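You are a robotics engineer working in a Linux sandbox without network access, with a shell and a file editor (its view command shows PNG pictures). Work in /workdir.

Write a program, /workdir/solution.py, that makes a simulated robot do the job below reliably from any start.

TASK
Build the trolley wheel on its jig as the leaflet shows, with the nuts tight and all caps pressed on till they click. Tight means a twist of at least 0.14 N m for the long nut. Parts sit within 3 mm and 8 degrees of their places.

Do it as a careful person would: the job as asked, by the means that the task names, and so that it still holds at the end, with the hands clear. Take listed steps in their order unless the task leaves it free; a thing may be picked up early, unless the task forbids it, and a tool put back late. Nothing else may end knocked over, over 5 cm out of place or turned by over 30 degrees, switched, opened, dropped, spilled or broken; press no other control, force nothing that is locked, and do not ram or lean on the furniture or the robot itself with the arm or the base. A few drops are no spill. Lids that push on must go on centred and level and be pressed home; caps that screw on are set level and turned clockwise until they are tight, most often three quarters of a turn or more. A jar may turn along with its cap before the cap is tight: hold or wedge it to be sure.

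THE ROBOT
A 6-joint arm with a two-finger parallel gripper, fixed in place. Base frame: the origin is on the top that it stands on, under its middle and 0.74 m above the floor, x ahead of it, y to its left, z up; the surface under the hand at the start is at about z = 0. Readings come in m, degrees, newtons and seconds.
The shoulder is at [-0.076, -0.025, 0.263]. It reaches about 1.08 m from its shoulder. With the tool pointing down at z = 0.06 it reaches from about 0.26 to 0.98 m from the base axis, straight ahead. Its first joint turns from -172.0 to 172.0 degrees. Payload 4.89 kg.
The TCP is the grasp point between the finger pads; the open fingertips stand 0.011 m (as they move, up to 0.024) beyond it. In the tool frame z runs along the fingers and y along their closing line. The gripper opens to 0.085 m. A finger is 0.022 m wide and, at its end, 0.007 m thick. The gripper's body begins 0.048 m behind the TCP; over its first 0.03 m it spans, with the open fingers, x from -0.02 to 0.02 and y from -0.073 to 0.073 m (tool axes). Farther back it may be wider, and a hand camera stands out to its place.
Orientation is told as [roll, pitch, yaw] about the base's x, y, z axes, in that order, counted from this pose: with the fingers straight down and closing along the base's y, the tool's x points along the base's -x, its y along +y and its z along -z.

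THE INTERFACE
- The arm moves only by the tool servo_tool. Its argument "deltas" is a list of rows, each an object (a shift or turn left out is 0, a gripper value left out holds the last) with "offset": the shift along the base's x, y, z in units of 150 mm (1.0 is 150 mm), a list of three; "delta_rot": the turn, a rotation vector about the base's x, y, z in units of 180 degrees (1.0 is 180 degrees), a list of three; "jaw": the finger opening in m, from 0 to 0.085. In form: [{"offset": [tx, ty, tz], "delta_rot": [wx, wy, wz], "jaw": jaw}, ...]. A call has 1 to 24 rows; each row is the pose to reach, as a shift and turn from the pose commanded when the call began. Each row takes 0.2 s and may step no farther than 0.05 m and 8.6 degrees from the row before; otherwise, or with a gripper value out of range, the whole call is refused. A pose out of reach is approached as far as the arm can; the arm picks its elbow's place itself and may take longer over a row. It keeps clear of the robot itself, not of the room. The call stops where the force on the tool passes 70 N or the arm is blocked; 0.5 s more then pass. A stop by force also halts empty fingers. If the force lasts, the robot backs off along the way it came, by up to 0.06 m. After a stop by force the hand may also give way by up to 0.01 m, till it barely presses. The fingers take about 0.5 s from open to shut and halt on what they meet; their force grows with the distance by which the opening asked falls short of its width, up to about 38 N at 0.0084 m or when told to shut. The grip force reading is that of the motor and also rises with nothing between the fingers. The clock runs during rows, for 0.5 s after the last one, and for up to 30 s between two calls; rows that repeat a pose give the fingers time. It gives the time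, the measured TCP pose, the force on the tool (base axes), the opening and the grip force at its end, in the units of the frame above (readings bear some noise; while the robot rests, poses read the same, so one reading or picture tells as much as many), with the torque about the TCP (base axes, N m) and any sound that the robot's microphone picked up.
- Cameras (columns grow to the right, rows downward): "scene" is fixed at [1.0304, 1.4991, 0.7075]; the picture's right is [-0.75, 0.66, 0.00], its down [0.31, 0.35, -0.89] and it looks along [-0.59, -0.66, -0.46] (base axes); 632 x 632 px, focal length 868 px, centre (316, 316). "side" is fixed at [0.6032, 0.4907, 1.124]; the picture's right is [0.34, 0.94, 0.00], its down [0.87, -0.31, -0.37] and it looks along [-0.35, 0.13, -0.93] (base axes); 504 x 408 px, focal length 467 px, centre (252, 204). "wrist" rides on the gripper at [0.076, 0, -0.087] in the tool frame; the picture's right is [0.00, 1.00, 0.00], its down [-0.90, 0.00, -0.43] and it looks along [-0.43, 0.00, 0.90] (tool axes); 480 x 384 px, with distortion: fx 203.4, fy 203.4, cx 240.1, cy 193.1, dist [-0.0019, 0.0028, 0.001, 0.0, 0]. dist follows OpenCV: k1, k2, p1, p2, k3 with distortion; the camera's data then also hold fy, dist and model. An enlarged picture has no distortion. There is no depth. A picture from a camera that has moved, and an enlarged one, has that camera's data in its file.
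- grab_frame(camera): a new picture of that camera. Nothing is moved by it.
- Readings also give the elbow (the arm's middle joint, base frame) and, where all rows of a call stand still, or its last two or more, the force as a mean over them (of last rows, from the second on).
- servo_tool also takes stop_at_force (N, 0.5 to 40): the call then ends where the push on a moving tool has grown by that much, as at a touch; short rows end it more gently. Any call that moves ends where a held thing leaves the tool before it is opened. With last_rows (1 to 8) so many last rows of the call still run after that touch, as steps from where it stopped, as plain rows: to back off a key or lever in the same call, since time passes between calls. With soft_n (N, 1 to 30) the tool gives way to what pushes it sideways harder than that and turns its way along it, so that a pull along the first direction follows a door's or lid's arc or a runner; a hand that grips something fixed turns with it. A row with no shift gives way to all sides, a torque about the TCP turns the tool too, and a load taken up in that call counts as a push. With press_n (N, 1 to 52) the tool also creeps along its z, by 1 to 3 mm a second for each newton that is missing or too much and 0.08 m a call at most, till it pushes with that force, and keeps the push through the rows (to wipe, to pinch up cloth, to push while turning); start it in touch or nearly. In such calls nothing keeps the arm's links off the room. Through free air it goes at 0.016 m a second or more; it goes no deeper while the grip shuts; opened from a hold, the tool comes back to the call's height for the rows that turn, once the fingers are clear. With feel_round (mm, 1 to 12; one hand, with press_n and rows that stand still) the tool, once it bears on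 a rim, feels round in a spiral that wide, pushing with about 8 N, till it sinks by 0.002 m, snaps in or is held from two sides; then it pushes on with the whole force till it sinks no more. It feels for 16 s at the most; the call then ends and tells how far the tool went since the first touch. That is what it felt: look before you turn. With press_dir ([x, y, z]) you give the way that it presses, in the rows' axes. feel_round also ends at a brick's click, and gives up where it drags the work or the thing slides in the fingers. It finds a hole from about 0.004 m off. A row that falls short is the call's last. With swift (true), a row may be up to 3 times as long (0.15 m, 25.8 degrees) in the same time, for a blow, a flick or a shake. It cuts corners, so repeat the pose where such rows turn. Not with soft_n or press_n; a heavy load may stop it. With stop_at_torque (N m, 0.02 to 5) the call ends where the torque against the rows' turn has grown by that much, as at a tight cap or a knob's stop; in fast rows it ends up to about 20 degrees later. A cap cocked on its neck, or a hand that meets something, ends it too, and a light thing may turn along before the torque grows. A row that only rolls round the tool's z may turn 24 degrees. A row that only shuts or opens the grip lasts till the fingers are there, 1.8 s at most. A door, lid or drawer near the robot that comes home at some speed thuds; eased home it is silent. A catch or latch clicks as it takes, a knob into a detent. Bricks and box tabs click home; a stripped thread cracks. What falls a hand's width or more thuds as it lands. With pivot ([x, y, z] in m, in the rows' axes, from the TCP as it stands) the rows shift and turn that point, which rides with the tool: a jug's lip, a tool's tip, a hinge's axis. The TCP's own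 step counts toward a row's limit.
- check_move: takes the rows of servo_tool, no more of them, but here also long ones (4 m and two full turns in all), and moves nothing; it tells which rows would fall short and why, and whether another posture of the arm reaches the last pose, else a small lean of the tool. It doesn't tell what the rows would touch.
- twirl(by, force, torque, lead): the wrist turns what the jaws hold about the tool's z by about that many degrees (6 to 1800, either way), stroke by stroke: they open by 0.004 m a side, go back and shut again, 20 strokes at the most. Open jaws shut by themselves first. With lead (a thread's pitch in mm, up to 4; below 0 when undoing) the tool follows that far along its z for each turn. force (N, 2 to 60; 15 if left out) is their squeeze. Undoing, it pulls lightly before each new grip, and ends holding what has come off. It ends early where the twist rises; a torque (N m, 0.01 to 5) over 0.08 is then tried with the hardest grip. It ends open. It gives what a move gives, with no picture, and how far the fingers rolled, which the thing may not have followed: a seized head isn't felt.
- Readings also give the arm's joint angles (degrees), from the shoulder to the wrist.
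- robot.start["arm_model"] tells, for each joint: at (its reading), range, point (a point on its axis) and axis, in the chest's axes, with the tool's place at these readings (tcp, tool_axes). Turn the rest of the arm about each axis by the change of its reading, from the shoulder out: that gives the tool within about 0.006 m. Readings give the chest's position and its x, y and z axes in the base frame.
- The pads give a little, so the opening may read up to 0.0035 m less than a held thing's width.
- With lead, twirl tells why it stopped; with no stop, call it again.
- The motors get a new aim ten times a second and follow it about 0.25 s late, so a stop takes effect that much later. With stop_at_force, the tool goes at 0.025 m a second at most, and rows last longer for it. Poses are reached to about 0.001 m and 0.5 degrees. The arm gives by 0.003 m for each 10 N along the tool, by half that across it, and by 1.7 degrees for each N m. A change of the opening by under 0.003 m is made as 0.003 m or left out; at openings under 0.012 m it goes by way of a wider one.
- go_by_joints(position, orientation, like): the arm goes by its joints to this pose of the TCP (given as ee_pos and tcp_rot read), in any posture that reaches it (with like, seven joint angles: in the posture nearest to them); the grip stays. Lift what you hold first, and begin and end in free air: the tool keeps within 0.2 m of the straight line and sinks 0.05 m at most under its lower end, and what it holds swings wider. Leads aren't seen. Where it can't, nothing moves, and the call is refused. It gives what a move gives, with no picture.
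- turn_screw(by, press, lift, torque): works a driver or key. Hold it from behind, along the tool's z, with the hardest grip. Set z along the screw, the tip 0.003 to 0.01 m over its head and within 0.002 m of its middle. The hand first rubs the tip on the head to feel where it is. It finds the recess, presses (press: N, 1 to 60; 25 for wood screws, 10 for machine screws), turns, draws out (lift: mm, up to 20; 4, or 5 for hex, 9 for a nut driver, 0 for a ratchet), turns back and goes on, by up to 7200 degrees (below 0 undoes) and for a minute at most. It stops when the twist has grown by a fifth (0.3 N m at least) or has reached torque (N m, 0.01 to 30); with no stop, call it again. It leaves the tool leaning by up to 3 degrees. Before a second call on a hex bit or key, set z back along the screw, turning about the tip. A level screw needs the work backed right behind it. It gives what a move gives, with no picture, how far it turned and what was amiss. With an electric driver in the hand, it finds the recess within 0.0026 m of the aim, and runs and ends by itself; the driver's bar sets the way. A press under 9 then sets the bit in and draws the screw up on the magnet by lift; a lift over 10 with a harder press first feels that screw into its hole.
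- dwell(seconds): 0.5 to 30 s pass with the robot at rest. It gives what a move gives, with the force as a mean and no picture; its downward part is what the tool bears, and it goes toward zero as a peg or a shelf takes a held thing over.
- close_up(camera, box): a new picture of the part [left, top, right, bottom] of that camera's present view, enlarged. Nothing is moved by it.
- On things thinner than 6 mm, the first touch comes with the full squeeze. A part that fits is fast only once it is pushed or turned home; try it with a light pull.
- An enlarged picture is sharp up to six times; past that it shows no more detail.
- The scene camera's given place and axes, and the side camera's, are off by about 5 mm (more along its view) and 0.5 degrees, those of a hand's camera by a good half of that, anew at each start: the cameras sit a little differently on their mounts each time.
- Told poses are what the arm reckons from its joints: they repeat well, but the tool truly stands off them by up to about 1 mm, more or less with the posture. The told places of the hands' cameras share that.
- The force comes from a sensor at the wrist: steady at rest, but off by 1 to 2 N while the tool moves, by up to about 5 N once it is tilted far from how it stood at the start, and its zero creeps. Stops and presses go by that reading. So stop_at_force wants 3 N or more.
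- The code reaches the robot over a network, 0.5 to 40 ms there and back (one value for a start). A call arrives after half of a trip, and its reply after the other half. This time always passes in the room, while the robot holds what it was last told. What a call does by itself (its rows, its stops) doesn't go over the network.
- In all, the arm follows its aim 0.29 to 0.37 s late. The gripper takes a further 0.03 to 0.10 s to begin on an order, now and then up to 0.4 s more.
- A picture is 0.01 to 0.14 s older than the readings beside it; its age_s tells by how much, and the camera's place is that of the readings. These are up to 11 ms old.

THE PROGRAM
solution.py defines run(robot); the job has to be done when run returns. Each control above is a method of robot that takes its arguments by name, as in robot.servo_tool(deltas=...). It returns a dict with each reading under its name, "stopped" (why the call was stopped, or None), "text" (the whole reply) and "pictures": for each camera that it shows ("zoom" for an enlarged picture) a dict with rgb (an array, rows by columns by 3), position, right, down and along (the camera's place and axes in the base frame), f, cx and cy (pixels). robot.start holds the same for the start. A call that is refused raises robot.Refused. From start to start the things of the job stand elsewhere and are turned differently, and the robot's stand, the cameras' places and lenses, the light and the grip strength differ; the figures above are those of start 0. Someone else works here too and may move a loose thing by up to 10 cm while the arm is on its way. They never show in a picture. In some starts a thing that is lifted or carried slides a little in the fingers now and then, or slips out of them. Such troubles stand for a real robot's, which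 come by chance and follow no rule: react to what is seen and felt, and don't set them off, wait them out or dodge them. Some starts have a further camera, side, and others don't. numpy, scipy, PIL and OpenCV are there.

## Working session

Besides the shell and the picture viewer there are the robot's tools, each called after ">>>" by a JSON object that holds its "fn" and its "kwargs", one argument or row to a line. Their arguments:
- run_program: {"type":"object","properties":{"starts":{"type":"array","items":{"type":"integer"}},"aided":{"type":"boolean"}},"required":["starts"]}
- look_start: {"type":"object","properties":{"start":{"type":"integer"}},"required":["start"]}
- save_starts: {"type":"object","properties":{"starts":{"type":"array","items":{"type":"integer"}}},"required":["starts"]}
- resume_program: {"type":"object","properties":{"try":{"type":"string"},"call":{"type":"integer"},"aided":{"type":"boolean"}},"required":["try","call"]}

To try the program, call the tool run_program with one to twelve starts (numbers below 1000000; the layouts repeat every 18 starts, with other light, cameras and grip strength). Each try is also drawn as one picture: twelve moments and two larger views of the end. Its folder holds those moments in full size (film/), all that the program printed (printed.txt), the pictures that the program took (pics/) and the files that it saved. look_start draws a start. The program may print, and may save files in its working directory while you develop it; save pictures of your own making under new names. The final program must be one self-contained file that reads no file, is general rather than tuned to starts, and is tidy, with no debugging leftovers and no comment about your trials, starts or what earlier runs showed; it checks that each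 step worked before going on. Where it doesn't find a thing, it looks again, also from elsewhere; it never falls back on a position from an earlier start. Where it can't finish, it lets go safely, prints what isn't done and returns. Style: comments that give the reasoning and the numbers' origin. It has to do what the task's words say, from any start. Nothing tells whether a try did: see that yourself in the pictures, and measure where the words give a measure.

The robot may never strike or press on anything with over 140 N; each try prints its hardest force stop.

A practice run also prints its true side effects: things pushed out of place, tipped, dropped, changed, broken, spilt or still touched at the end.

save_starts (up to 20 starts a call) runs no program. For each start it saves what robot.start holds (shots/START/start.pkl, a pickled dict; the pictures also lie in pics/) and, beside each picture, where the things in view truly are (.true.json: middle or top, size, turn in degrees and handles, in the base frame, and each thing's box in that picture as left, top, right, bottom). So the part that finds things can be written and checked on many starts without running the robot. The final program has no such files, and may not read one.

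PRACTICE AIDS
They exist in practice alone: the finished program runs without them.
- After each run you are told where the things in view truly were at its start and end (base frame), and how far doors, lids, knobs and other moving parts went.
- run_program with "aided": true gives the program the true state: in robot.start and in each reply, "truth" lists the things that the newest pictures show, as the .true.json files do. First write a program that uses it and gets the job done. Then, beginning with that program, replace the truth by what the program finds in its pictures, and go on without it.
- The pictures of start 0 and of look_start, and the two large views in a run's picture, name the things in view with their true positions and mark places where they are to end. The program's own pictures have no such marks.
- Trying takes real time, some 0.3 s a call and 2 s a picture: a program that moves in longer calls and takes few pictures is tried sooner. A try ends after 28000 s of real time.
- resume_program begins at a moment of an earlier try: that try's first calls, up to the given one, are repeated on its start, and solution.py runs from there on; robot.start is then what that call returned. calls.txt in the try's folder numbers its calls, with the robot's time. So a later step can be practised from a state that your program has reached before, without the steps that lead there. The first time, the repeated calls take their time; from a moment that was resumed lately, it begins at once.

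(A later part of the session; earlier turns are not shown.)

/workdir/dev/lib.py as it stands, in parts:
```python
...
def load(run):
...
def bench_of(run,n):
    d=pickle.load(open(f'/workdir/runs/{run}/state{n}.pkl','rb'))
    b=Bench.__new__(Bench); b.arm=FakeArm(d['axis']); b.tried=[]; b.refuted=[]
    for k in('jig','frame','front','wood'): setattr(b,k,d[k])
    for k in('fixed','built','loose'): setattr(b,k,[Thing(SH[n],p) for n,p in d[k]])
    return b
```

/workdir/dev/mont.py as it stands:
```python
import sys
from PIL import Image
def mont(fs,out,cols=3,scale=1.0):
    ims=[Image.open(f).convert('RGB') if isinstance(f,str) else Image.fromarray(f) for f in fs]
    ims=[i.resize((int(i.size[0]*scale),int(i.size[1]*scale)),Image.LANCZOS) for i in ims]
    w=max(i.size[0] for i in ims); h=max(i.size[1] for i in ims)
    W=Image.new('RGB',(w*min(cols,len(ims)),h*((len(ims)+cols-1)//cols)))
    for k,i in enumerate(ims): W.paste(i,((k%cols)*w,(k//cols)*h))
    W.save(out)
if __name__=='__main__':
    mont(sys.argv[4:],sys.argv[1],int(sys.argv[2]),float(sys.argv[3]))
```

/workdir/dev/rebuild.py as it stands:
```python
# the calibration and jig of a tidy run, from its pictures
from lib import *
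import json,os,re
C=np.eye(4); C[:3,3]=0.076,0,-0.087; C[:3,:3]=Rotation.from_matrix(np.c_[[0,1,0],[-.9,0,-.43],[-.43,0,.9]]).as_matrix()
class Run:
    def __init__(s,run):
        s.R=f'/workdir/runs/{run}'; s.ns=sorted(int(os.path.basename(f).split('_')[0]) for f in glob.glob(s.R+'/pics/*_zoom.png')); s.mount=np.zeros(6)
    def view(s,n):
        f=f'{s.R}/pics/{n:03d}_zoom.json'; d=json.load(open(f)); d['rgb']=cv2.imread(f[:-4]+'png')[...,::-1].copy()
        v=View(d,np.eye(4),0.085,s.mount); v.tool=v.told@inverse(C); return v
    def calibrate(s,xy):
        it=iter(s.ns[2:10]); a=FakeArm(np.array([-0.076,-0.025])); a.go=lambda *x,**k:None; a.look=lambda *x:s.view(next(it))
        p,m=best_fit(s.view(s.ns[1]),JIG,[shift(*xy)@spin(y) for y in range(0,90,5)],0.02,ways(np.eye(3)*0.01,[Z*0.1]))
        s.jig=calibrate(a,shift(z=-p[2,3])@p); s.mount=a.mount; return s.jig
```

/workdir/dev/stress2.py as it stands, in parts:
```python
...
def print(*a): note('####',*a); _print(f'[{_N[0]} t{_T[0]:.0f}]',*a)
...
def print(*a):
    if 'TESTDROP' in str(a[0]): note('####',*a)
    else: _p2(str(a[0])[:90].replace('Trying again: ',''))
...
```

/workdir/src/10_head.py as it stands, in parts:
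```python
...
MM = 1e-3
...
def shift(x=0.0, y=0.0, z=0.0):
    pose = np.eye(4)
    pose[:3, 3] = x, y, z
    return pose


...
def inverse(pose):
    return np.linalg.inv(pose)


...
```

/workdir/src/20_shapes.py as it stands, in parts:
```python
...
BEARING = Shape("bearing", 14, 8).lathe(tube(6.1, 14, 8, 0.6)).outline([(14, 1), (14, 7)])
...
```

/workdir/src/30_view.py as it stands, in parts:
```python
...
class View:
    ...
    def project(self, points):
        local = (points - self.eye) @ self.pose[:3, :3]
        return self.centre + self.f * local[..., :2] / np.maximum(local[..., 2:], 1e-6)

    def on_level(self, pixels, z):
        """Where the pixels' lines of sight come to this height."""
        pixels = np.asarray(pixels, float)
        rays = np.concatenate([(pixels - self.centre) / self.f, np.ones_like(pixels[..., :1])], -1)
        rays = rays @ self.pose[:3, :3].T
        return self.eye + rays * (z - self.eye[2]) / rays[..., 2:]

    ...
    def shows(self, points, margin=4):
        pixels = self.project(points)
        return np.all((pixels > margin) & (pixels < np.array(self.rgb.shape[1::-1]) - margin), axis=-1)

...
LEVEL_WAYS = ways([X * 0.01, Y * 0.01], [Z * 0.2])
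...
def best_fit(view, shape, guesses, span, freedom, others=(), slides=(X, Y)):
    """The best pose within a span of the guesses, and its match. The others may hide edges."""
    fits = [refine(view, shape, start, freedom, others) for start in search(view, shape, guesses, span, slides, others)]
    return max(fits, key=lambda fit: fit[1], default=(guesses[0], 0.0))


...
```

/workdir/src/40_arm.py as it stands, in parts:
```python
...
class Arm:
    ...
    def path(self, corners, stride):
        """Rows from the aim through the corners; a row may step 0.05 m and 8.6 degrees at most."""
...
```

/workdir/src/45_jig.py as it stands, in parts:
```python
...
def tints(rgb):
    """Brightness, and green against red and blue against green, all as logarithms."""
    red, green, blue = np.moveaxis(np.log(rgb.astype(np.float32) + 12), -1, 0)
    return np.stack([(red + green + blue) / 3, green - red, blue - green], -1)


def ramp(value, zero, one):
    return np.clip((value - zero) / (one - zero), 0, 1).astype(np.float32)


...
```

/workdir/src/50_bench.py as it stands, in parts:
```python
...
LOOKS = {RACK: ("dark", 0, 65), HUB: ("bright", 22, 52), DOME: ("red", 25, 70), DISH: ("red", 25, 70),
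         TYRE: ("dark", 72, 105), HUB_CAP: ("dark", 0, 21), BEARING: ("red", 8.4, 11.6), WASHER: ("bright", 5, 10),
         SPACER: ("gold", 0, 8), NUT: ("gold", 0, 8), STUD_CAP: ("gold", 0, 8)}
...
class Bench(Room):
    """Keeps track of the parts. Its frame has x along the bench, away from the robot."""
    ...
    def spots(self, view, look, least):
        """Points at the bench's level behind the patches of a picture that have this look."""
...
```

```bash
cd /workdir; python3 - <<'E'
import json,glob,os,numpy as np
R='runs/061_start108'
calls=[l.split() for l in open(R+'/calls.txt')]
fs=sorted(glob.glob(R+'/pics/*_zoom.json'),key=lambda f:int(os.path.basename(f).split('_')[0]))
zc=[c for c in calls if c[3]=='close_up']
print(len(fs),len(zc))
out=[]
for f,c in zip(fs,zc):
    d=json.load(open(f)); p=np.array(d['position']); a=np.array(d['along']); 
    import cv2
    h,w=cv2.imread(f[:-4]+'png').shape[:2]
    ray=a+np.array(d['right'])*(w/2-d['cx'])/d['f']+np.array(d['down'])*(h/2-d['cy'])/d['f']
    q=p+ray*(0.07-p[2])/ray[2]; g=p+ray*(0.005-p[2])/ray[2]
    out.append((int(os.path.basename(f).split('_')[0]),float(c[1]),q,g,d['f']))
import pickle; pickle.dump(out,open('tmp/o108.pkl','wb'))
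print([(n,int(t)) for n,t,q,g,f in out if np.hypot(q[0]-.2,q[1]-.5)<0.02 and t<1900])
E
```

```text
845 845
[(6, 4), (8, 5), (11, 7), (13, 8), (15, 12), (18, 13), (22, 22), (24, 23), (27, 26), (29, 28), (30, 29), (101, 117), (104, 121), (217, 275), (221, 282), (222, 282), (241, 304), (252, 316), (257, 323), (283, 356), (302, 379), (311, 388), (314, 392), (323, 403), (328, 409), (332, 416), (384, 506), (397, 530), (401, 537), (417, 573), (418, 573), (423, 578), (426, 582), (510, 729), (511, 729), (517, 734), (520, 738), (597, 879), (598, 879), (603, 884), (606, 888), (682, 1031), (683, 1031), (688, 1036), (691, 1040), (747, 1142), (755, 1158), (776, 1198), (777, 1198), (782, 1203), (785, 1207), (860, 1349), (861, 1349), (866, 1354), (869, 1358), (920, 1452), (921, 1453), (927, 1463), (935, 1478), (939, 1485), (942, 1494), (962, 1535), (963, 1535), (968, 1540), (971, 1544), (1047, 1688), (1048, 1688), (1053, 1693), (1056, 1697), (1109, 1794), (1110, 1794), (1133, 1821), (1144, 1835), (1148, 1842), (1178, 1883)]
```

```bash
cd /workdir; P=runs/061_start108/pics; python3 dev/mont.py tmp/a.png 6 0.45 $(for n in 221 241 252 257 283 302 311 314 323 328 332 417 1109 1133 1144 1148 1178; do echo $P/${n}_zoom.png; done); python3 dev/mont.py tmp/b.png 3 0.7 runs/061_start108/film/0{0,3,4,6,7}_*.png
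```

```text
(no output)
```

View /workdir/tmp/a.png

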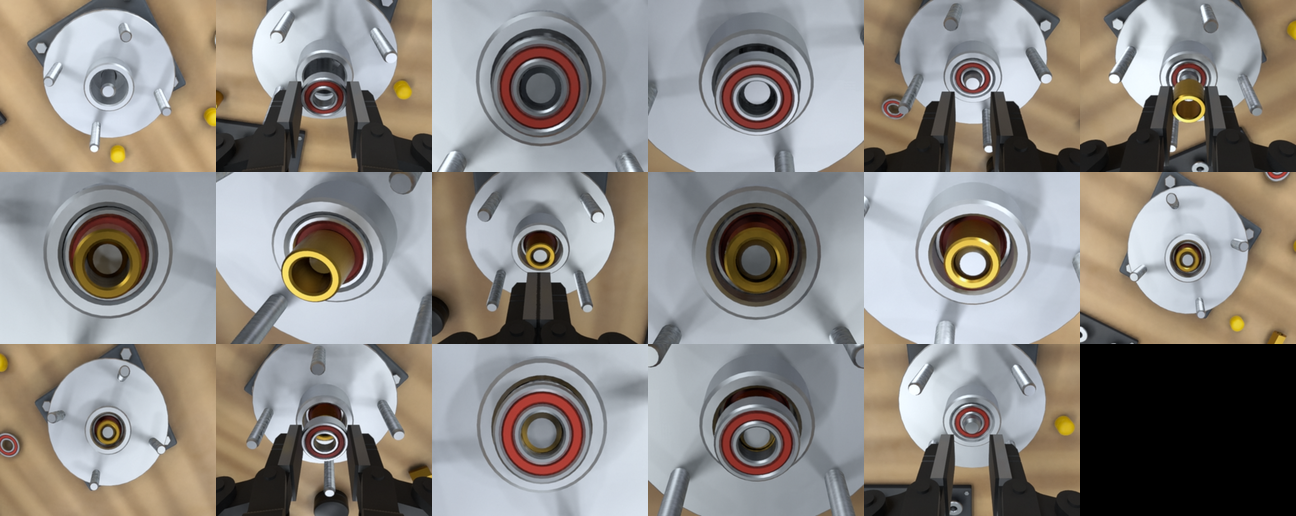

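```bash
cd /workdir; cat dev/r88.py; grep -n "    def \|^def \|^class " src/50_bench.py; sed -n '/    def known/,/    def missing/p' src/50_bench.py
```

```text
from rebuild import *
r=Run('060_start88'); print(fmt(r.calibrate((0.15,0.5))),r.mount)
b=bench_of('049_start34',3); b.loose=[]; old=b.wood
col=tints(r.view(r.ns[10]).rgb).reshape(-1,3); b.wood=np.median(col[col[:,2]<np.median(col[:,2])+0.05],0); print(old,b.wood,b.front)
pickle.dump((r.jig,r.mount,b.wood),open('/workdir/tmp/cal88.pkl','wb'))
P=np.array([0.3695,0.5024,0.008]); last=None; k=0
import lib
_p=lib.peaks; SC=[]
def pk(score,least,a):
    t=_p(score,least,a); SC[:]=[score,t]; return t
lib.peaks=pk
for n in r.ns[11:]:
    if n>420: break
    v=r.view(n)
    if (last is None or np.linalg.norm(v.eye-last)>0.003) and v.eye[2]>0.31 and v.shows(P[None],8)[0]:
        s=b.spots(v,LOOKS[BEARING],0.12); sc,t=SC
        Q=v.on_level(v.project(P),0.015); j,i=np.round((Q-v.eye)[:2]/MM+400).astype(int)
        me=sc[i-8:i+9,j-8:j+9].max() if 8<i<790 and 8<j<790 else -1
        print(n,v.eye.round(2),v.project(P).round(),'score %.2f'%me,'rank',(sc.flat[t]>me).sum(),'of',len(t),sc.flat[t][:6].round(2))
    last=v.eye
3:class Thing:
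6:    def __init__(self, shape, pose):
9:    def __iter__(self):
13:    def middle(self):
17:    def skin(self):
21:    def rest(self):
26:    def flipped(self):
30:def hand_boxes(opening, width):
46:def hand_points(opening, width):
52:def clearance(points, tool, opening, width):
66:class Room:
69:    def __init__(self, arm, jig):
76:    def tyre_room(self):
80:    def things(self):
83:    def near(self, point, distance, without=None):
87:    def filled(self, points, without=None):
93:    def roofs(self, points):
105:    def withdrawn(self, tool, opening, height, up=Z):
115:    def standoff(self, option):
124:    def at_ease(self, point):
129:    def ranked(self, options, without=None, also=(), least=0.7 * MM):
152:    def reachable(self, options, without=None, **terms):
163:    def choose(self, options, without=None, **terms):
166:    def travel(self, target, jaw=None, exact=False):
171:        def cells(points):
193:    def views_of(self, thing, count=2, slack=0.008):
232:def alike(shape):
236:def resting_poses(shape, foot):
252:class Bench(Room):
255:    def __init__(self, arm):
274:    def tinged(self, view, colour):
285:    def spots(self, view, look, least):
303:    def feet(self, eye, spot, shape, supports):
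308:        def on_line(level):
324:    def screens(self, point, without=None):
328:    def resting_fit(self, view, shapes, spot, span, others):
334:    def inspect(self, thing, shapes):
365:    def known(self, point, eye, shape):
383:    def add(self, found):
391:    def scan(self, view, wanted, least):
412:    def missing(self, wanted):
419:    def recount(self, stock):
428:    def outlooks(self, out, stops):
434:    def peeks(self):
442:    def survey(self, wanted, needed=None):
469:    def pin_down(self, thing):
481:    def lane(self, dish):
496:    def bare_spots(self, thing):
    def known(self, point, eye, shape):
        """Whether a known thing accounts for the colour of this shape in line with the point."""
        colour, sight = LOOKS[shape][0], (point - eye) / np.linalg.norm(point - eye)
        line = point - sight * np.arange(0.16, -0.02, -0.001)[:, None]
        # A large part may lie right over a small one or over the wheel.
        for thing in self.loose + self.built if shape.small else [big for big in self.loose if not big.shape.small]:
            beside = np.linalg.norm(np.cross(thing.middle - eye, sight))
            if LOOKS[thing.shape][0] == colour and beside < 0.9 * thing.shape.size:
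                local = apply(inverse(thing.pose), line)
                hits = thing.shape.contains(local)
                if thing.shape is HUB:  # the pin and the bearing in its bore are steel, too
                    hits |= (np.hypot(local[:, 0], local[:, 1]) < 0.016) & (local[:, 2] < 0.048)
                # The line to a large ring's spot goes through its hole.
                in_sight = not self.filled(line[:hits.argmax()], thing).any() if hits.any() else not shape.small
                if thing.shape.small or in_sight:
                    return True
        return False

    def add(self, found):
        """Note a loose thing, unless it is known already or is a bearing or the spacer on the pin."""
        if found is None or (found.shape in (BEARING, SPACER) and apart(found.pose, self.jig) < 0.005):
            return
        if not any(np.linalg.norm(found.middle - thing.middle) < min(found.shape.radius, thing.shape.radius, 0.025)
                   for thing in self.loose + self.built if LOOKS[thing.shape] == LOOKS[found.shape]):
            self.loose.append(found)

    def scan(self, view, wanted, least):
        """Add the wanted things that this picture leads to. Gives the spots that stay unexplained."""
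        doubts = []
        for look in sorted({LOOKS[shape] for shape in wanted}, key=lambda look: -look[2]):
            shapes = [shape for shape in LOOKS if LOOKS[shape] == look]
            size = shapes[0].size
            for spot in self.spots(view, look, least):
                if set(self.missing(wanted)) & set(shapes) and not self.known(spot, view.eye, shapes[0]):
                    span = 0.008 + 0.25 * size
                    close, others = self.arm.look(spot, 1.2 * size + span), self.screens(spot)
                    pose, match, shape = self.resting_fit(close, shapes, spot, span, others)
                    trace("scan", [close], shape, pose, match, others)
                    # Wrong shapes match up to 0.65 where they are small and 0.35 where they are large.
                    if match > (0.72 if shape.small else 0.55) and not any(
                            wrong.shape is shape and apart(wrong.pose, pose) < size for wrong in self.refuted):
                        self.add(Thing(shape, pose))
                    else:
                        foot = max(self.feet(view.eye, spot, shape, others)[:2], key=lambda foot: foot[2])
                        doubts.append((match, Thing(shape, shift(*foot)), shapes, view.eye))
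        return doubts

    def missing(self, wanted):
```

```bash
cd /workdir; python3 - <<'E'
import pickle,numpy as np
out=pickle.load(open('tmp/o108.pkl','rb'))
for n,t,q,g,f in out:
    if 416<t<740: print(n,int(t),np.round(g[:2],3).tolist(),int(f),end=' | ')
E
```

```text
332 416 [0.17, 0.519] 1219 | 334 421 [0.244, 0.501] 265 | 335 421 [0.322, 0.365] 934 | 336 422 [0.113, 0.833] 1218 | 338 422 [0.372, 0.662] 1216 | 339 422 [0.22, 0.662] 1216 | 340 423 [0.322, 0.661] 1216 | 341 423 [0.271, 0.661] 1216 | 342 424 [0.327, 0.723] 1218 | 343 426 [0.375, 0.483] 1216 | 344 427 [0.089, 0.43] 1220 | 345 429 [0.041, 0.543] 1219 | 346 430 [0.057, 0.792] 1218 | 347 431 [0.096, 0.546] 1219 | 349 441 [0.244, 0.801] 265 | 350 442 [0.299, 0.929] 356 | 351 442 [0.134, 0.904] 560 | 352 444 [0.37, 0.76] 1216 | 353 446 [0.101, 0.542] 1218 | 355 448 [0.39, 0.791] 1218 | 358 456 [0.244, 0.351] 265 | 359 457 [0.239, 0.227] 301 | 362 466 [0.154, 0.399] 266 | 365 470 [0.155, 0.6] 266 | 366 471 [0.324, 0.944] 1218 | 367 471 [0.342, 0.95] 1218 | 369 475 [0.156, 0.8] 265 | 370 475 [0.315, 0.989] 1219 | 373 480 [0.306, 0.986] 906 | 377 490 [0.302, 0.991] 1044 | 381 502 [0.113, 0.7] 267 | 383 506 [0.115, 0.499] 266 | 384 506 [0.247, 0.498] 1220 | 387 516 [0.284, 0.451] 265 | 388 516 [0.053, 0.786] 1218 | 389 516 [0.068, 0.794] 1219 | 391 521 [0.285, 0.651] 266 | 394 525 [0.266, 0.827] 265 | 397 530 [0.179, 0.501] 1136 | 401 537 [0.224, 0.517] 1219 | 404 550 [0.071, 0.785] 1216 | 408 554 [0.072, 0.787] 1218 | 411 561 [0.062, 0.772] 1216 | 414 564 [0.059, 0.772] 1218 | 417 573 [0.198, 0.506] 553 | 418 573 [0.196, 0.508] 667 | 423 578 [0.196, 0.51] 1216 | 426 582 [0.244, 0.515] 1218 | 430 590 [0.245, 0.5] 266 | 431 590 [0.322, 0.364] 942 | 432 591 [0.109, 0.83] 1218 | 433 591 [0.371, 0.661] 1216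 | 434 591 [0.321, 0.661] 1216 | 435 592 [0.221, 0.661] 1218 | 436 592 [0.271, 0.661] 1216 | 437 592 [0.327, 0.722] 1218 | 438 595 [0.374, 0.483] 1216 | 439 596 [0.089, 0.43] 1219 | 440 597 [0.041, 0.541] 1220 | 441 598 [0.057, 0.791] 1218 | 442 599 [0.096, 0.546] 1219 | 444 609 [0.244, 0.8] 266 | 445 609 [0.298, 0.929] 355 | 446 610 [0.133, 0.9] 560 | 447 611 [0.37, 0.76] 1215 | 448 614 [0.101, 0.54] 1219 | 449 615 [0.39, 0.791] 1218 | 453 624 [0.245, 0.35] 266 | 454 624 [0.238, 0.226] 301 | 457 633 [0.155, 0.399] 265 | 459 637 [0.155, 0.6] 266 | 460 638 [0.344, 0.948] 1218 | 461 638 [0.32, 0.939] 1218 | 462 638 [0.384, 0.963] 1218 | 464 642 [0.155, 0.799] 266 | 465 643 [0.313, 0.989] 1219 | 468 647 [0.304, 0.986] 900 | 473 657 [0.3, 0.99] 1054 | 476 663 [0.109, 0.83] 1216 | 480 670 [0.107, 0.828] 1218 | 482 677 [0.116, 0.699] 266 | 484 681 [0.116, 0.5] 266 | 487 690 [0.285, 0.45] 266 | 488 691 [0.052, 0.787] 1218 | 489 691 [0.069, 0.793] 1219 | 492 695 [0.286, 0.651] 266 | 494 699 [0.266, 0.826] 265 | 497 704 [0.072, 0.788] 1218 | 501 711 [0.071, 0.786] 1218 | 504 717 [0.06, 0.776] 1218 | 507 721 [0.057, 0.776] 1218 | 510 729 [0.198, 0.506] 552 | 511 729 [0.196, 0.508] 666 | 517 734 [0.195, 0.51] 1216 | 520 738 [0.244, 0.514] 1218 | 
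```

```bash
cd /workdir; sed -n 212,364p src/50_bench.py; python3 - <<'E'
import pickle,numpy as np
out=pickle.load(open('tmp/o108.pkl','rb'))
for n,t,q,g,f in out:
    if 29<t<117 or 1697<t<1822: print(n,int(t),np.round(g[:2],3).tolist(),int(f),end=' | ')
E
P=runs/061_start108/pics; python3 dev/mont.py tmp/a.png 3 0.9 $(for n in 334 358 362 365 383 387; do echo $P/${n}_zoom.png; done)
```

```text
                                  if all(apart(option.tool @ arm.camera, view.pose) > 0.095 for view in views)])
            if option is None:
                raise Trouble(f"there is no way to look at the {thing.shape.name}")
            self.travel(option.tool, arm.OPEN)
            views.append(arm.look(middle, size + slack))
        return views


# ---------------------------------------------------------------- finding the parts

# Each shape's colour, and the radii in mm between which it shows that colour from above.
LOOKS = {RACK: ("dark", 0, 65), HUB: ("bright", 22, 52), DOME: ("red", 25, 70), DISH: ("red", 25, 70),
         TYRE: ("dark", 72, 105), HUB_CAP: ("dark", 0, 21), BEARING: ("red", 8.4, 11.6), WASHER: ("bright", 5, 10),
         SPACER: ("gold", 0, 8), NUT: ("gold", 0, 8), STUD_CAP: ("gold", 0, 8)}
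# What comes to rest on its side, with its axis that high.
ROLLING = {NUT: 8.5 * MM, SPACER: SPACER.radius, STUD_CAP: STUD_CAP.radius, HUB_CAP: HUB_CAP.radius}
# How far each shape may be found tilted: propped on something, on its side or on its head.
TILTS = dict.fromkeys(LOOKS, 60) | {NUT: 90, SPACER: 90, BEARING: 90, STUD_CAP: 180, HUB_CAP: 180}


def alike(shape):
    return [other for other in LOOKS if LOOKS[other] == LOOKS[shape]]


def resting_poses(shape, foot):
    """The ways in which a shape can stand, and lie, with its middle over this point."""
    step = 10 if shape is NUT else 5
    families = [[shift(*foot) @ spin(yaw) for yaw in range(0, shape.symmetry or 1, step)]]
    if shape in ROLLING:
        families.append([shift(*foot + Z * ROLLING[shape]) @ spin(yaw) @ turn(X * 90 * DEG) @ shift(*-shape.middle)
                         for yaw in range(0, 360 if shape in CAPS else 180, 15)])
    if shape in CAPS:
        families.append([Thing(shape, shift(*foot)).flipped.pose])
    return families


# The dish's places along a way, the direction onto the rack at its end, and the small parts on it.
Lane = namedtuple("Lane", "cost places inward in_way")


class Bench(Room):
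    """Keeps track of the parts. Its frame has x along the bench, away from the robot."""

    def __init__(self, arm):
        super().__init__(arm, calibrate(arm, find_jig(arm)))
        outward = heading(self.jig[:2, 3] - arm.axis)
        self.frame = shift(*self.jig[:3, 3]) @ spin(outward + wrap(yaw_of(self.jig) + 45 - outward, 90))
        view = arm.look(self.jig[:3, 3], 0.16)
        colours = tints(view.rgb).reshape(-1, 3)
        self.wood = np.median(colours[colours[:, 2] < np.median(colours[:, 2]) + 0.05], 0)
        self.front = yaw_of(self.frame) - 90
        self.refuted = []  # things that a close look didn't bear out
        self.survey([RACK])
        if not self.loose:
            raise Trouble("the washer rack wasn't found")
        rack = self.loose.pop()
        if apply(inverse(rack.pose), self.jig[:3, 3])[0] > 0:  # its posts are on the jig's side
            rack.pose = rack.pose @ spin(180)
        # The rack lies toward the bench's front; the leaflet stands at the back, 0.19 m off or more.
        self.front = yaw_of(self.frame) + 90 * np.sign(apply(inverse(self.frame), rack.middle)[1])
        self.fixed += [rack, Thing(LEAFLET, shift(*self.jig[:3, 3]) @ spin(self.front + 90) @ shift(y=0.19))]

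    def tinged(self, view, colour):
        """How much each pixel has of a colour. Against the wood, the tints are about (0.4, 0.2, 0.3)
        for steel, (-0.8, 0.2, 0.3) for rubber, (0, -0.7, 0.2) for red and (0, 0, -0.7) for brass."""
        light, green, blue = np.moveaxis(tints(view.rgb) - self.wood, -1, 0)
        if colour == "gold":
            return ramp(blue, -0.15, -0.4)
        if colour == "red":
            return ramp(green, -0.15, -0.4)
        grey = ramp(blue, 0.06, 0.16) * ramp(green, -0.15, 0)
        return grey * (ramp(light, -0.3, 0) if colour == "bright" else ramp(light, -0.1, -0.9))

    def spots(self, view, look, least):
        """Points at the bench's level behind the patches of a picture that have this look."""
        colour, inner, outer = look
        cell = max(1, outer / 20)
        line = np.arange(-400, 400, cell) * MM
        grid = level_grid(shift(*view.eye[:2]), line, line, 0.015)
        half = int((1.25 * outer + 10) / cell)
        radius = np.hypot(*np.mgrid[-half:half + 1, -half:half + 1]) * cell
        face, around = (radius >= inner) & (radius <= outer), (radius > 1.15 * outer + 5) & (radius < half * cell)
        patches = view.sample(self.tinged(view, colour), grid)
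        if not self.built:  # the jig's yellow blocks
            from_jig = view.on_level(view.project(grid), 0.05) - self.jig[:3, 3]
            patches[np.linalg.norm(from_jig[..., :2], axis=-1) < 0.058] = 0
        score = cv2.filter2D(patches, -1, face / face.sum() - around / around.sum())
        forward = (grid - self.jig[:3, 3]) @ spin(self.front)[:3, 0]
        score[(forward < -0.2) | (forward > 0.24) | ~view.shows(grid, 8)] = 0  # the leaflet and the floor
        return grid.reshape(-1, 3)[peaks(score, least, int(outer / cell) * 2 + 1)[:16]]

    def feet(self, eye, spot, shape, supports):
        """Where a shape that is seen in line with this spot may rest: on the bench, or on the first
        thing that this line or one just beside it meets."""
        face = Z * 0.7 * shape.height

        def on_line(level):
            return spot + (eye - spot) * (level + face[2] - spot[2]) / (eye[2] - spot[2]) - face

        levels = [0.0]
        line = np.array([on_line(level) for level in np.arange(0.12, 0, -0.5 * MM)])
        for offset in ((0, 0), *circle_of(8 * MM, 4)) if shape.small and supports else ():
            hits = np.any([other.contains(apply(inverse(pose), line + [*offset, 0])) for other, pose in supports], 0)
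            level = line[hits.argmax(), 2] + 0.5 * MM if hits.any() else 0.0
            if all(abs(level - known) > 3 * MM for known in levels):
                levels.append(level)
        if shape is WASHER and any(abs(level - 0.008) < MM for level in levels):
            levels.append(0.017)  # on one of the rack's posts
        if not shape.small and any(other is RACK for other, _ in supports):
            levels.append(0.008)
        return [on_line(level) for level in levels]

    def screens(self, point, without=None):
        """The things that may hide or bear something at this point."""
        return [thing for thing in self.near(point, 0.06, without) if thing.shape not in (LEAFLET, STAND)]

    def resting_fit(self, view, shapes, spot, span, others):
        """The pose, match and shape that best explain a spot as something that rests flat."""
        return max(((*best_fit(view, shape, guesses, span, LEVEL_WAYS, others), shape) for shape in shapes
                    for foot in self.feet(view.eye, spot, shape, others) for guesses in resting_poses(shape, foot)),
                   key=lambda fit: fit[1])

    def inspect(self, thing, shapes):
        """What is at this thing's place, measured from close by; None if it is none of the shapes."""
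        span = 0.008 + 0.3 * thing.shape.size
        views = self.views_of(thing, slack=span)
        others, eye = self.screens(thing.middle, thing), views[0].eye
        face = thing.middle + Z * 0.2 * thing.shape.height
        spot = eye + (face - eye) * (0.015 - eye[2]) / (face[2] - eye[2])
        flat, match, shape = self.resting_fit(views[0], shapes, spot, span, others)
        if match < 0.8:  # a spot at a picture's rim is farther off
            flat, match, shape = max((flat, match, shape), self.resting_fit(views[0], shapes, spot, 2 * span, others),
                                     key=lambda fit: fit[1])
        second, again = best_fit(views[1], shape, [flat], 0.003, LEVEL_WAYS, others)
        pose, match = nudged(flat, step_between(flat, second) / 2), (match + again) / 2 * (apart(flat, second) < 0.0025)
        good, slight = (0.8, 0.06) if shape.small else (0.88, 0.02)  # a large part shows a tilt more clearly
        if match < good:
            for other in shapes:
                askew, first = max(askew_fit(views[0], other, thing.middle, span, others, TILTS[other]),
                                   best_fit(views[0], other, [thing.pose], 0.008, ALL_WAYS, others),
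                                   key=lambda fit: fit[1])
                askew, again = triangulate(views, other, askew, others)
                # Its freedom alone gains a little, even for something that does rest flat.
                if (first + again) / 2 > match + 0.1 and (match < 0.5 or other is not shape
                                                          or np.abs(askew - flat)[2].max() > slight):
                    pose, match, shape = askew, (first + again) / 2, other
        trace("inspect", views, shape, pose, match, others)
        sunk = min(apply(pose, shape.skin)[:, 2].min(), 0)  # depth is the least sure, and the bench sets a limit
        found = Thing(shape, raised(pose, -sunk if sunk > -0.004 else 0))
        skin = found.skin[::3]
        rests = self.filled(skin - Z * 0.005, thing).any() and self.filled(skin + Z * 0.003, thing).mean() < 0.1
        return found if match > (0.55 if rests else 0.8) else None

30 29 [0.198, 0.511] 333 | 33 34 [0.244, 0.501] 265 | 34 34 [0.203, 0.396] 277 | 35 34 [-0.009, 0.288] 385 | 38 40 [0.244, 0.8] 265 | 39 40 [0.262, 0.701] 303 | 42 45 [0.244, 0.5] 266 | 43 45 [0.088, 0.702] 631 | 44 46 [0.321, 0.364] 939 | 45 47 [0.39, 0.568] 1192 | 46 47 [0.108, 0.832] 1218 | 47 47 [0.371, 0.661] 1216 | 48 47 [0.22, 0.661] 1218 | 49 48 [0.322, 0.661] 1216 | 50 48 [0.271, 0.661] 1216 | 51 49 [0.328, 0.723] 1218 | 52 51 [0.101, 0.546] 1219 | 54 53 [0.374, 0.482] 1216 | 55 54 [0.089, 0.43] 1220 | 56 55 [0.084, 0.504] 1219 | 57 57 [0.241, 0.59] 1218 | 59 58 [0.315, 0.602] 1216 | 62 65 [0.244, 0.801] 266 | 63 65 [0.299, 0.93] 355 | 64 66 [0.133, 0.901] 560 | 65 67 [0.081, 0.689] 681 | 66 68 [0.371, 0.761] 1216 | 67 71 [0.39, 0.792] 1218 | 72 80 [0.245, 0.351] 266 | 73 80 [0.239, 0.224] 303 | 74 80 [0.08, 0.64] 542 | 78 90 [0.156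, 0.4] 265 | 79 90 [0.161, 0.385] 1218 | 82 95 [0.153, 0.599] 267 | 83 95 [0.087, 0.695] 469 | 86 99 [0.087, 0.501] 1216 | 90 103 [0.085, 0.501] 1218 | 95 111 [0.088, 0.504] 1219 | 1056 1697 [0.244, 0.514] 1218 | 1059 1705 [0.244, 0.5] 265 | 1060 1706 [0.322, 0.365] 935 | 1061 1706 [0.112, 0.831] 1218 | 1062 1707 [0.372, 0.66] 1218 | 1063 1707 [0.221, 0.661] 1216 | 1064 1707 [0.321, 0.661] 1216 | 1065 1708 [0.27, 0.661] 1216 | 1066 1708 [0.328, 0.722] 1216 | 1067 1711 [0.374, 0.483] 1216 | 1068 1712 [0.09, 0.43] 1219 | 1069 1713 [0.04, 0.543] 1219 | 1070 1715 [0.057, 0.792] 1218 | 1071 1716 [0.096, 0.547] 1219 | 1074 1726 [0.243, 0.801] 265 | 1075 1726 [0.297, 0.93] 353 | 1076 1727 [0.133, 0.9] 560 | 1077 1728 [0.37, 0.761] 1216 | 1078 1731 [0.1, 0.54] 1218 | 1079 1732 [0.39, 0.792] 1218 | 1082 1741 [0.247, 0.35] 267 | 1083 1741 [0.238, 0.224] 303 | 1086 1751 [0.155, 0.399] 265 | 1088 1755 [0.154, 0.599] 266 | 1089 1755 [0.343, 0.948] 1218 | 1090 1756 [0.32, 0.94] 1218 | 1092 1760 [0.154, 0.799] 266 | 1093 1760 [0.312, 0.988] 1219 | 1096 1765 [0.305, 0.985] 892 | 1100 1774 [0.3, 0.99] 1053 | 1103 1786 [0.116, 0.7] 265 | 1105 1790 [0.116, 0.499] 265 | 1106 1791 [0.161, 0.383] 1218 | 1109 1794 [0.205, 0.497] 555 | 1110 1794 [0.207, 0.495] 670 | 1113 1798 [0.159, 0.386] 1216 | 1116 1802 [0.16, 0.387] 1218 | 1119 1806 [0.161, 0.386] 1219 | 1129 1817 [0.171, 0.369] 1086 | 1132 1821 [0.244, 0.445] 1094 | 1133 1821 [0.235, 0.455] 480 | 
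```

View /workdir/tmp/a.png

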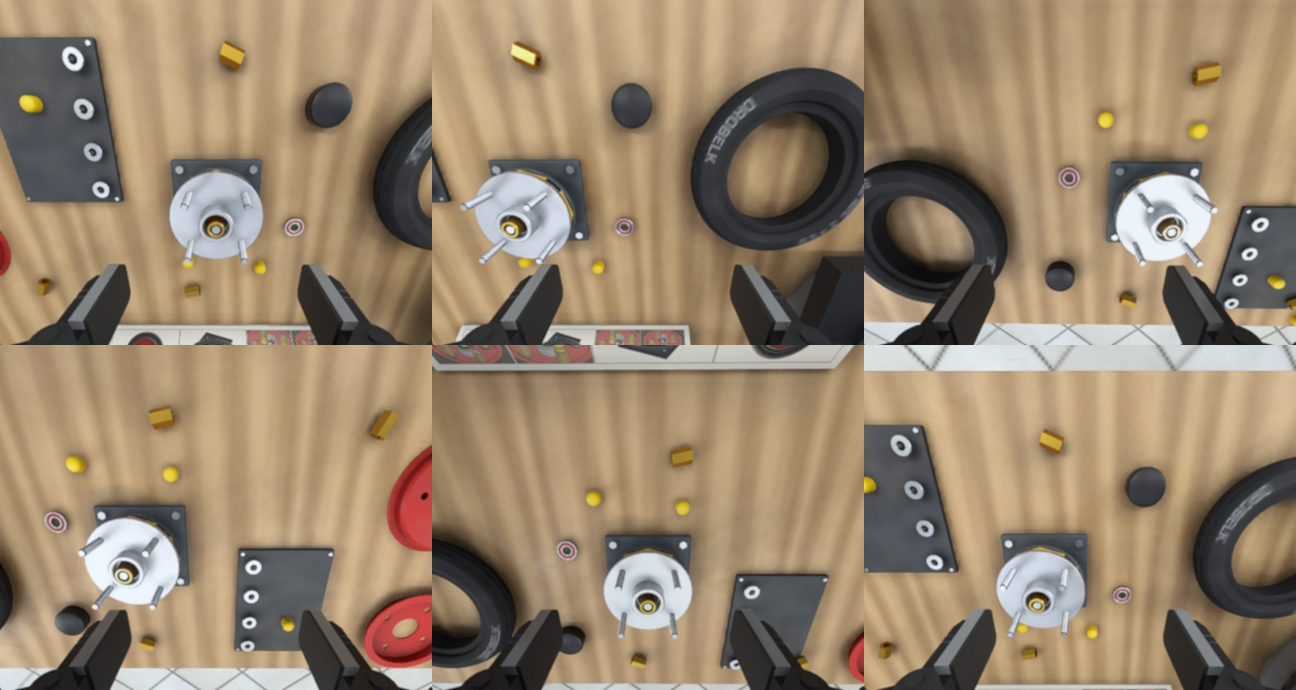

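```bash
cd /workdir/dev; sed -n '/^def tints/,/^def peaks/p;/^def peaks/,/^$/p' ../src/30_view.py | head -60; grep -n "def bench_of" -A22 lib.py; cat > r108.py <<'E'
from rebuild import *
r=Run('061_start108')
b=bench_of('049_start34',3); b.loose=[]; b.jig=shift(0.2,0.5)@b.jig@inverse(shift(*b.jig[:3,3])) if 0 else b.jig
b.jig=b.jig.copy(); b.jig[:2,3]=0.2,0.5
col=tints(r.view(30).rgb).reshape(-1,3); b.wood=np.median(col[col[:,2]<np.median(col[:,2])+0.05],0); print(b.wood,b.front)
P=np.array([0.160,0.386,0.008])
import lib
_p=lib.peaks; SC=[]
def pk(score,least,a):
    t=_p(score,least,a); SC[:]=[score,t]; return t
lib.peaks=pk
for n in (42,72,78,334,358,362,365,381,383,387,391,484,1105):
    v=r.view(n)
    s=b.spots(v,LOOKS[BEARING],0.12); sc,t=SC
    Q=v.on_level(v.project(P),0.015); j,i=np.round((Q-v.eye)[:2]/MM+400).astype(int)
    me=sc[i-8:i+9,j-8:j+9].max()
    u=v.project(P).round().astype(int); g=(tints(v.rgb)-b.wood)[max(u[1]-14,0):u[1]+14,max(u[0]-14,0):u[0]+14,1]
    print(n,v.eye.round(2),u,'score %.2f'%me,'rank',(sc.flat[t]>me).sum(),'of',len(t),sc.flat[t][:6].round(2),np.percentile(g,[1,5,10,15]).round(2) if g.size else '')
E
python3 r108.py
```

```text
30:def bench_of(run,n):
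31-    d=pickle.load(open(f'/workdir/runs/{run}/state{n}.pkl','rb'))
32-    b=Bench.__new__(Bench); b.arm=FakeArm(d['axis']); b.tried=[]; b.refuted=[]
33-    for k in('jig','frame','front','wood'): setattr(b,k,d[k])
34-    for k in('fixed','built','loose'): setattr(b,k,[Thing(SH[n],p) for n,p in d[k]])
35-    return b
[ 5.135 -0.15  -0.242] -359.9504838102605
42 [0.32 0.5  0.33] [325 255] score 0.04 rank 2 of 2 [0.5 0.4] [-0.22 -0.11 -0.06 -0.02]
72 [0.32 0.35 0.33] [213 256] score 0.22 rank 1 of 4 [0.46 0.22 0.17 0.13] [-0.34 -0.22 -0.13 -0.06]
78 [0.08 0.4  0.33] [228 196] score 0.37 rank 0 of 2 [0.37 0.15] [-0.34 -0.31 -0.24 -0.14]
334 [0.32 0.5  0.33] [326 255] score 0.04 rank 5 of 5 [0.43 0.25 0.15 0.13 0.12] [-0.21 -0.11 -0.06 -0.02]
358 [0.32 0.35 0.33] [213 255] score 0.17 rank 0 of 2 [0.17 0.13] [-0.3  -0.2  -0.11 -0.06]
362 [0.08 0.4  0.33] [228 197] score 0.31 rank 0 of 2 [0.31 0.13] [-0.34 -0.28 -0.21 -0.13]
365 [0.08 0.6  0.33] [ 62 197] score 0.18 rank 20 of 21 [0.65 0.65 0.55 0.55 0.54 0.52] [-0.31 -0.22 -0.15 -0.1 ]
381 [0.04 0.7  0.33] [ -7 229] score 0.00 rank 21 of 21 [0.64 0.64 0.38 0.37 0.36 0.36] [-0.39 -0.21 -0.02 -0.02]
383 [0.04 0.5  0.33] [150 228] score 0.10 rank 3 of 3 [0.68 0.65 0.13] [-0.25 -0.18 -0.11 -0.06]
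387 [0.36 0.45 0.33] [286 280] score 0.05 rank 2 of 2 [0.18 0.16] [-0.21 -0.11 -0.06 -0.03]
391 [0.36 0.65 0.33] [429 281] score 0.09 rank 21 of 21 [0.64 0.62 0.45 0.44 0.44 0.43] [-0.25 -0.1  -0.03 -0.02]
484 [0.04 0.5  0.33] [150 227] score 0.11 rank 2 of 2 [0.67 0.65] [-0.26 -0.18 -0.1  -0.05]
1105 [0.04 0.5  0.33] [151 227] score 0.12 rank 2 of 3 [0.67 0.65 0.12] [-0.27 -0.2  -0.11 -0.06]
```

```bash
cd /workdir/dev; nproc; ls ../shots | tr '\n' ' '; ls ../shots/0/pics; head -c 500 ../shots/0/pics/*scene.true.json; echo; grep -n "def tints" -A8 ../src/*.py; grep -n "def ramp" -A4 ../src/*.py; grep -n "def peaks" -A6 ../src/*.py; grep -n "tinged(\|\.spots(\|LOOKS" ../src/*.py
```

```text
2
0 1 10 102 11 12 120 13 138 14 15 156 16 17 174 2 3 30 4 48 5 6 66 7 8 84 9 000_scene.json
000_scene.png
000_side.json
000_side.png
000_wrist.json
000_wrist.png

../src/45_jig.py:3:def tints(rgb):
../src/45_jig.py-4-    """Brightness, and green against red and blue against green, all as logarithms."""
../src/45_jig.py-5-    red, green, blue = np.moveaxis(np.log(rgb.astype(np.float32) + 12), -1, 0)
../src/45_jig.py-6-    return np.stack([(red + green + blue) / 3, green - red, blue - green], -1)
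../src/45_jig.py-7-
../src/45_jig.py-8-
../src/45_jig.py-9-def ramp(value, zero, one):
../src/45_jig.py-10-    return np.clip((value - zero) / (one - zero), 0, 1).astype(np.float32)
../src/45_jig.py-11-
../src/45_jig.py:9:def ramp(value, zero, one):
../src/45_jig.py-10-    return np.clip((value - zero) / (one - zero), 0, 1).astype(np.float32)
../src/45_jig.py-11-
../src/45_jig.py-12-
../src/45_jig.py-13-def level_grid(frame, xs, ys, z):
../src/45_jig.py:17:def peaks(score, least, apart_by):
../src/45_jig.py-18-    """The flat indices of a map's summits, the highest first."""
../src/45_jig.py-19-    tops = np.flatnonzero((score >= cv2.dilate(score, np.ones((apart_by, apart_by), np.uint8))) & (score > least))
../src/45_jig.py-20-    return tops[np.argsort(-score.flat[tops])]
../src/45_jig.py-21-
../src/45_jig.py-22-
../src/45_jig.py-23-def spot_jig(view):
../src/50_bench.py:223:LOOKS = {RACK: ("dark", 0, 65), HUB: ("bright", 22, 52), DOME: ("red", 25, 70), DISH: ("red", 25, 70),
../src/50_bench.py:229:TILTS = dict.fromkeys(LOOKS, 60) | {NUT: 90, SPACER: 90, BEARING: 90, STUD_CAP: 180, HUB_CAP: 180}
../src/50_bench.py:233:    return [other for other in LOOKS if LOOKS[other] == LOOKS[shape]]
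../src/50_bench.py:274:    def tinged(self, view, colour):
../src/50_bench.py:294:        patches = view.sample(self.tinged(view, colour), grid)
../src/50_bench.py:367:        colour, sight = LOOKS[shape][0], (point - eye) / np.linalg.norm(point - eye)
../src/50_bench.py:372:            if LOOKS[thing.shape][0] == colour and beside < 0.9 * thing.shape.size:
../src/50_bench.py:388:                   for thing in self.loose + self.built if LOOKS[thing.shape] == LOOKS[found.shape]):
../src/50_bench.py:394:        for look in sorted({LOOKS[shape] for shape in wanted}, key=lambda look: -look[2]):
../src/50_bench.py:395:            shapes = [shape for shape in LOOKS if LOOKS[shape] == look]
../src/50_bench.py:397:            for spot in self.spots(view, look, least):
../src/70_job.py:136:        colour = max(view.sample(bench.tinged(view, LOOKS[shape][0]), top).mean() for view in views)head: cannot open '../shots/0/pics/*scene.true.json' for reading: No such file or directory
```

```bash
cd /workdir/dev; find .. -name "*true.json" | head -3; cat > rb.py <<'E'
from rebuild import *
import lib,sys
_p=lib.peaks; SC=[]
def pk(score,least,a):
    t=_p(score,least,a); SC[:]=[score,t]; return t
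lib.peaks=pk
old=Bench.tinged
RAMP=[None]
def tinged(s,view,colour):
    return ramp((tints(view.rgb)-s.wood)[...,1],*RAMP[0])
Bench.tinged=tinged
runs=sorted(os.path.basename(f) for f in glob.glob('/workdir/runs/06[01]_start*'))[int(sys.argv[1])::2]
for run in runs:
    r=Run(run); lay=int(run.split('start')[1])%18
    b=bench_of('049_start34',3); b.loose=[]; b.built=[]; b.jig=b.jig.copy()
    vs=[r.view(n) for n in r.ns[10:62]]
    def mid(v,z): h,w=v.rgb.shape[:2]; return v.on_level(np.array([w/2,h/2]),z)
    b.jig[:2,3]=(0.15 if mid(vs[0],0)[0]<0.175 else 0.2),0.5
    col=tints(vs[0].rgb).reshape(-1,3); b.wood=np.median(col[col[:,2]<np.median(col[:,2])+0.05],0)
    F=[json.load(open(f'{r.R}/pics/{n:03d}_zoom.json'))['f'] for n in r.ns[10:62]]
    Ps=[]
    for v,f in zip(vs,F):
        if f>1100 and v.eye[2]>0.3:
            h,w=v.rgb.shape[:2]; g=(tints(v.rgb)-b.wood)[...,1]<-0.3
            if 0.02<g.mean()<0.15:
                P=mid(v,0.008)*[1,1,0]; p,m=best_fit(v,BEARING,[shift(*P)],0.012,LEVEL_WAYS,[])
                if m>0.72 and all(np.linalg.norm(p[:3,3]-q)>0.03 for q in Ps): Ps.append(p[:3,3]+Z*0.008)
    wide=[v for v,f in zip(vs,F) if f<270][1:]
    line=run[4:]
    for R in ((-0.15,-0.4),(-0.08,-0.25),(-0.04,-0.2)):
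        RAMP[0]=R; me=[[] for P in Ps]; n35=n12=0
        for v in wide:
            b.spots(v,LOOKS[BEARING],0.12); sc,t=SC; n35+=(sc.flat[t]>0.35).sum(); n12+=len(t)
            for k,P in enumerate(Ps):
                if v.shows(P[None],16)[0]:
                    Q=v.on_level(v.project(P),0.015); j,i=np.round((Q-v.eye)[:2]/MM+400).astype(int)
                    if 8<i<790 and 8<j<790: me[k].append(int(100*sc[i-8:i+9,j-8:j+9].max()))
        line+=f' | {[sorted(m)[::-1][:3] for m in me]} {n35}/{n12}'.replace(', ',',')
    print(line,flush=True)
E
(OMP_NUM_THREADS=1 timeout 240 python3 rb.py 0 > ../tmp/rb0.txt 2>&1 & OMP_NUM_THREADS=1 timeout 240 python3 rb.py 1 > ../tmp/rb1.txt 2>&1; wait); cat ../tmp/rb0.txt ../tmp/rb1.txt
```

```text
../shots/8/pics/000_wrist.true.json
../shots/8/pics/000_side.true.json
../shots/8/pics/000_scene.true.json
start102 | [[74,73,72],[79,17,9]] 59/123 | [[84,83,83],[91,45,27]] 73/152 | [[87,87,87],[94,59,39]] 77/157
start88 | [[61,57,54]] 102/187 | [[78,75,73]] 124/219 | [[85,81,80]] 125/215
start90 | [] 89/172 | [] 111/190 | [] 114/186
start92 | [] 0/0 | [] 0/0 | [] 0/0
start94 | [] 0/0 | [] 0/0 | [] 0/0
start96 | [] 99/183 | [] 113/196 | [] 127/200
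start100 | [[49,47,39],[68,59,12]] 34/62 | [[71,69,63],[83,80,32]] 43/94 | [[79,76,72],[88,86,41]] 52/94
start103 | [[78,76,71]] 85/150 | [[86,86,83]] 95/166 | [[90,89,87]] 97/169
start105 | [[74,73,8],[80,79,75]] 82/163 | [[83,82,23],[89,88,84]] 110/204 | [[87,85,34],[92,91,87]] 126/210
start107 | [[79,75,73]] 88/148 | [[86,85,82]] 111/176 | [[89,88,85]] 104/173
start109 | [] 101/183 | [] 114/229 | [] 136/237
start98 | [[87,53,52]] 48/89 | [[90,74,72]] 64/105 | [[91,81,78]] 62/103
start87 | [[74,73,6],[74,72,72]] 95/170 | [[82,81,18],[84,83,81]] 109/196 | [[84,84,29],[87,86,85]] 116/204
start89 | [] 0/0 | [] 0/0 | [] 0/0
start91 | [[67,64,10]] 73/129 | [[82,78,32]] 83/155 | [[87,84,49]] 96/160
start93 | [[82,79,75],[82,82,78]] 93/192 | [[88,88,84],[89,88,84]] 123/192 | [[91,90,88],[92,90,87]] 118/186
start95 | [[66],[61]] 6/13 | [[80],[80]] 10/14 | [[85],[86]] 10/13
start97 | [[77,70,70],[74,13,9]] 26/55 | [[88,84,82],[85,35,26]] 42/68 | [[91,89,86],[89,47,35]] 44/67
start101 | [[67],[66]] 18/38 | [[79],[78]] 20/38 | [[84],[82]] 20/39
start104 | [[80,76]] 41/78 | [[87,85]] 52/80 | [[90,88]] 49/77
start106 | [[]] 0/0 | [[]] 0/0 | [[]] 0/0
start108 | [] 56/103 | [] 66/124 | [] 71/122
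start124 | [] 139/287 | [] 185/295 | [] 174/285
start99 | [] 24/51 | [] 38/61 | [] 38/57
```

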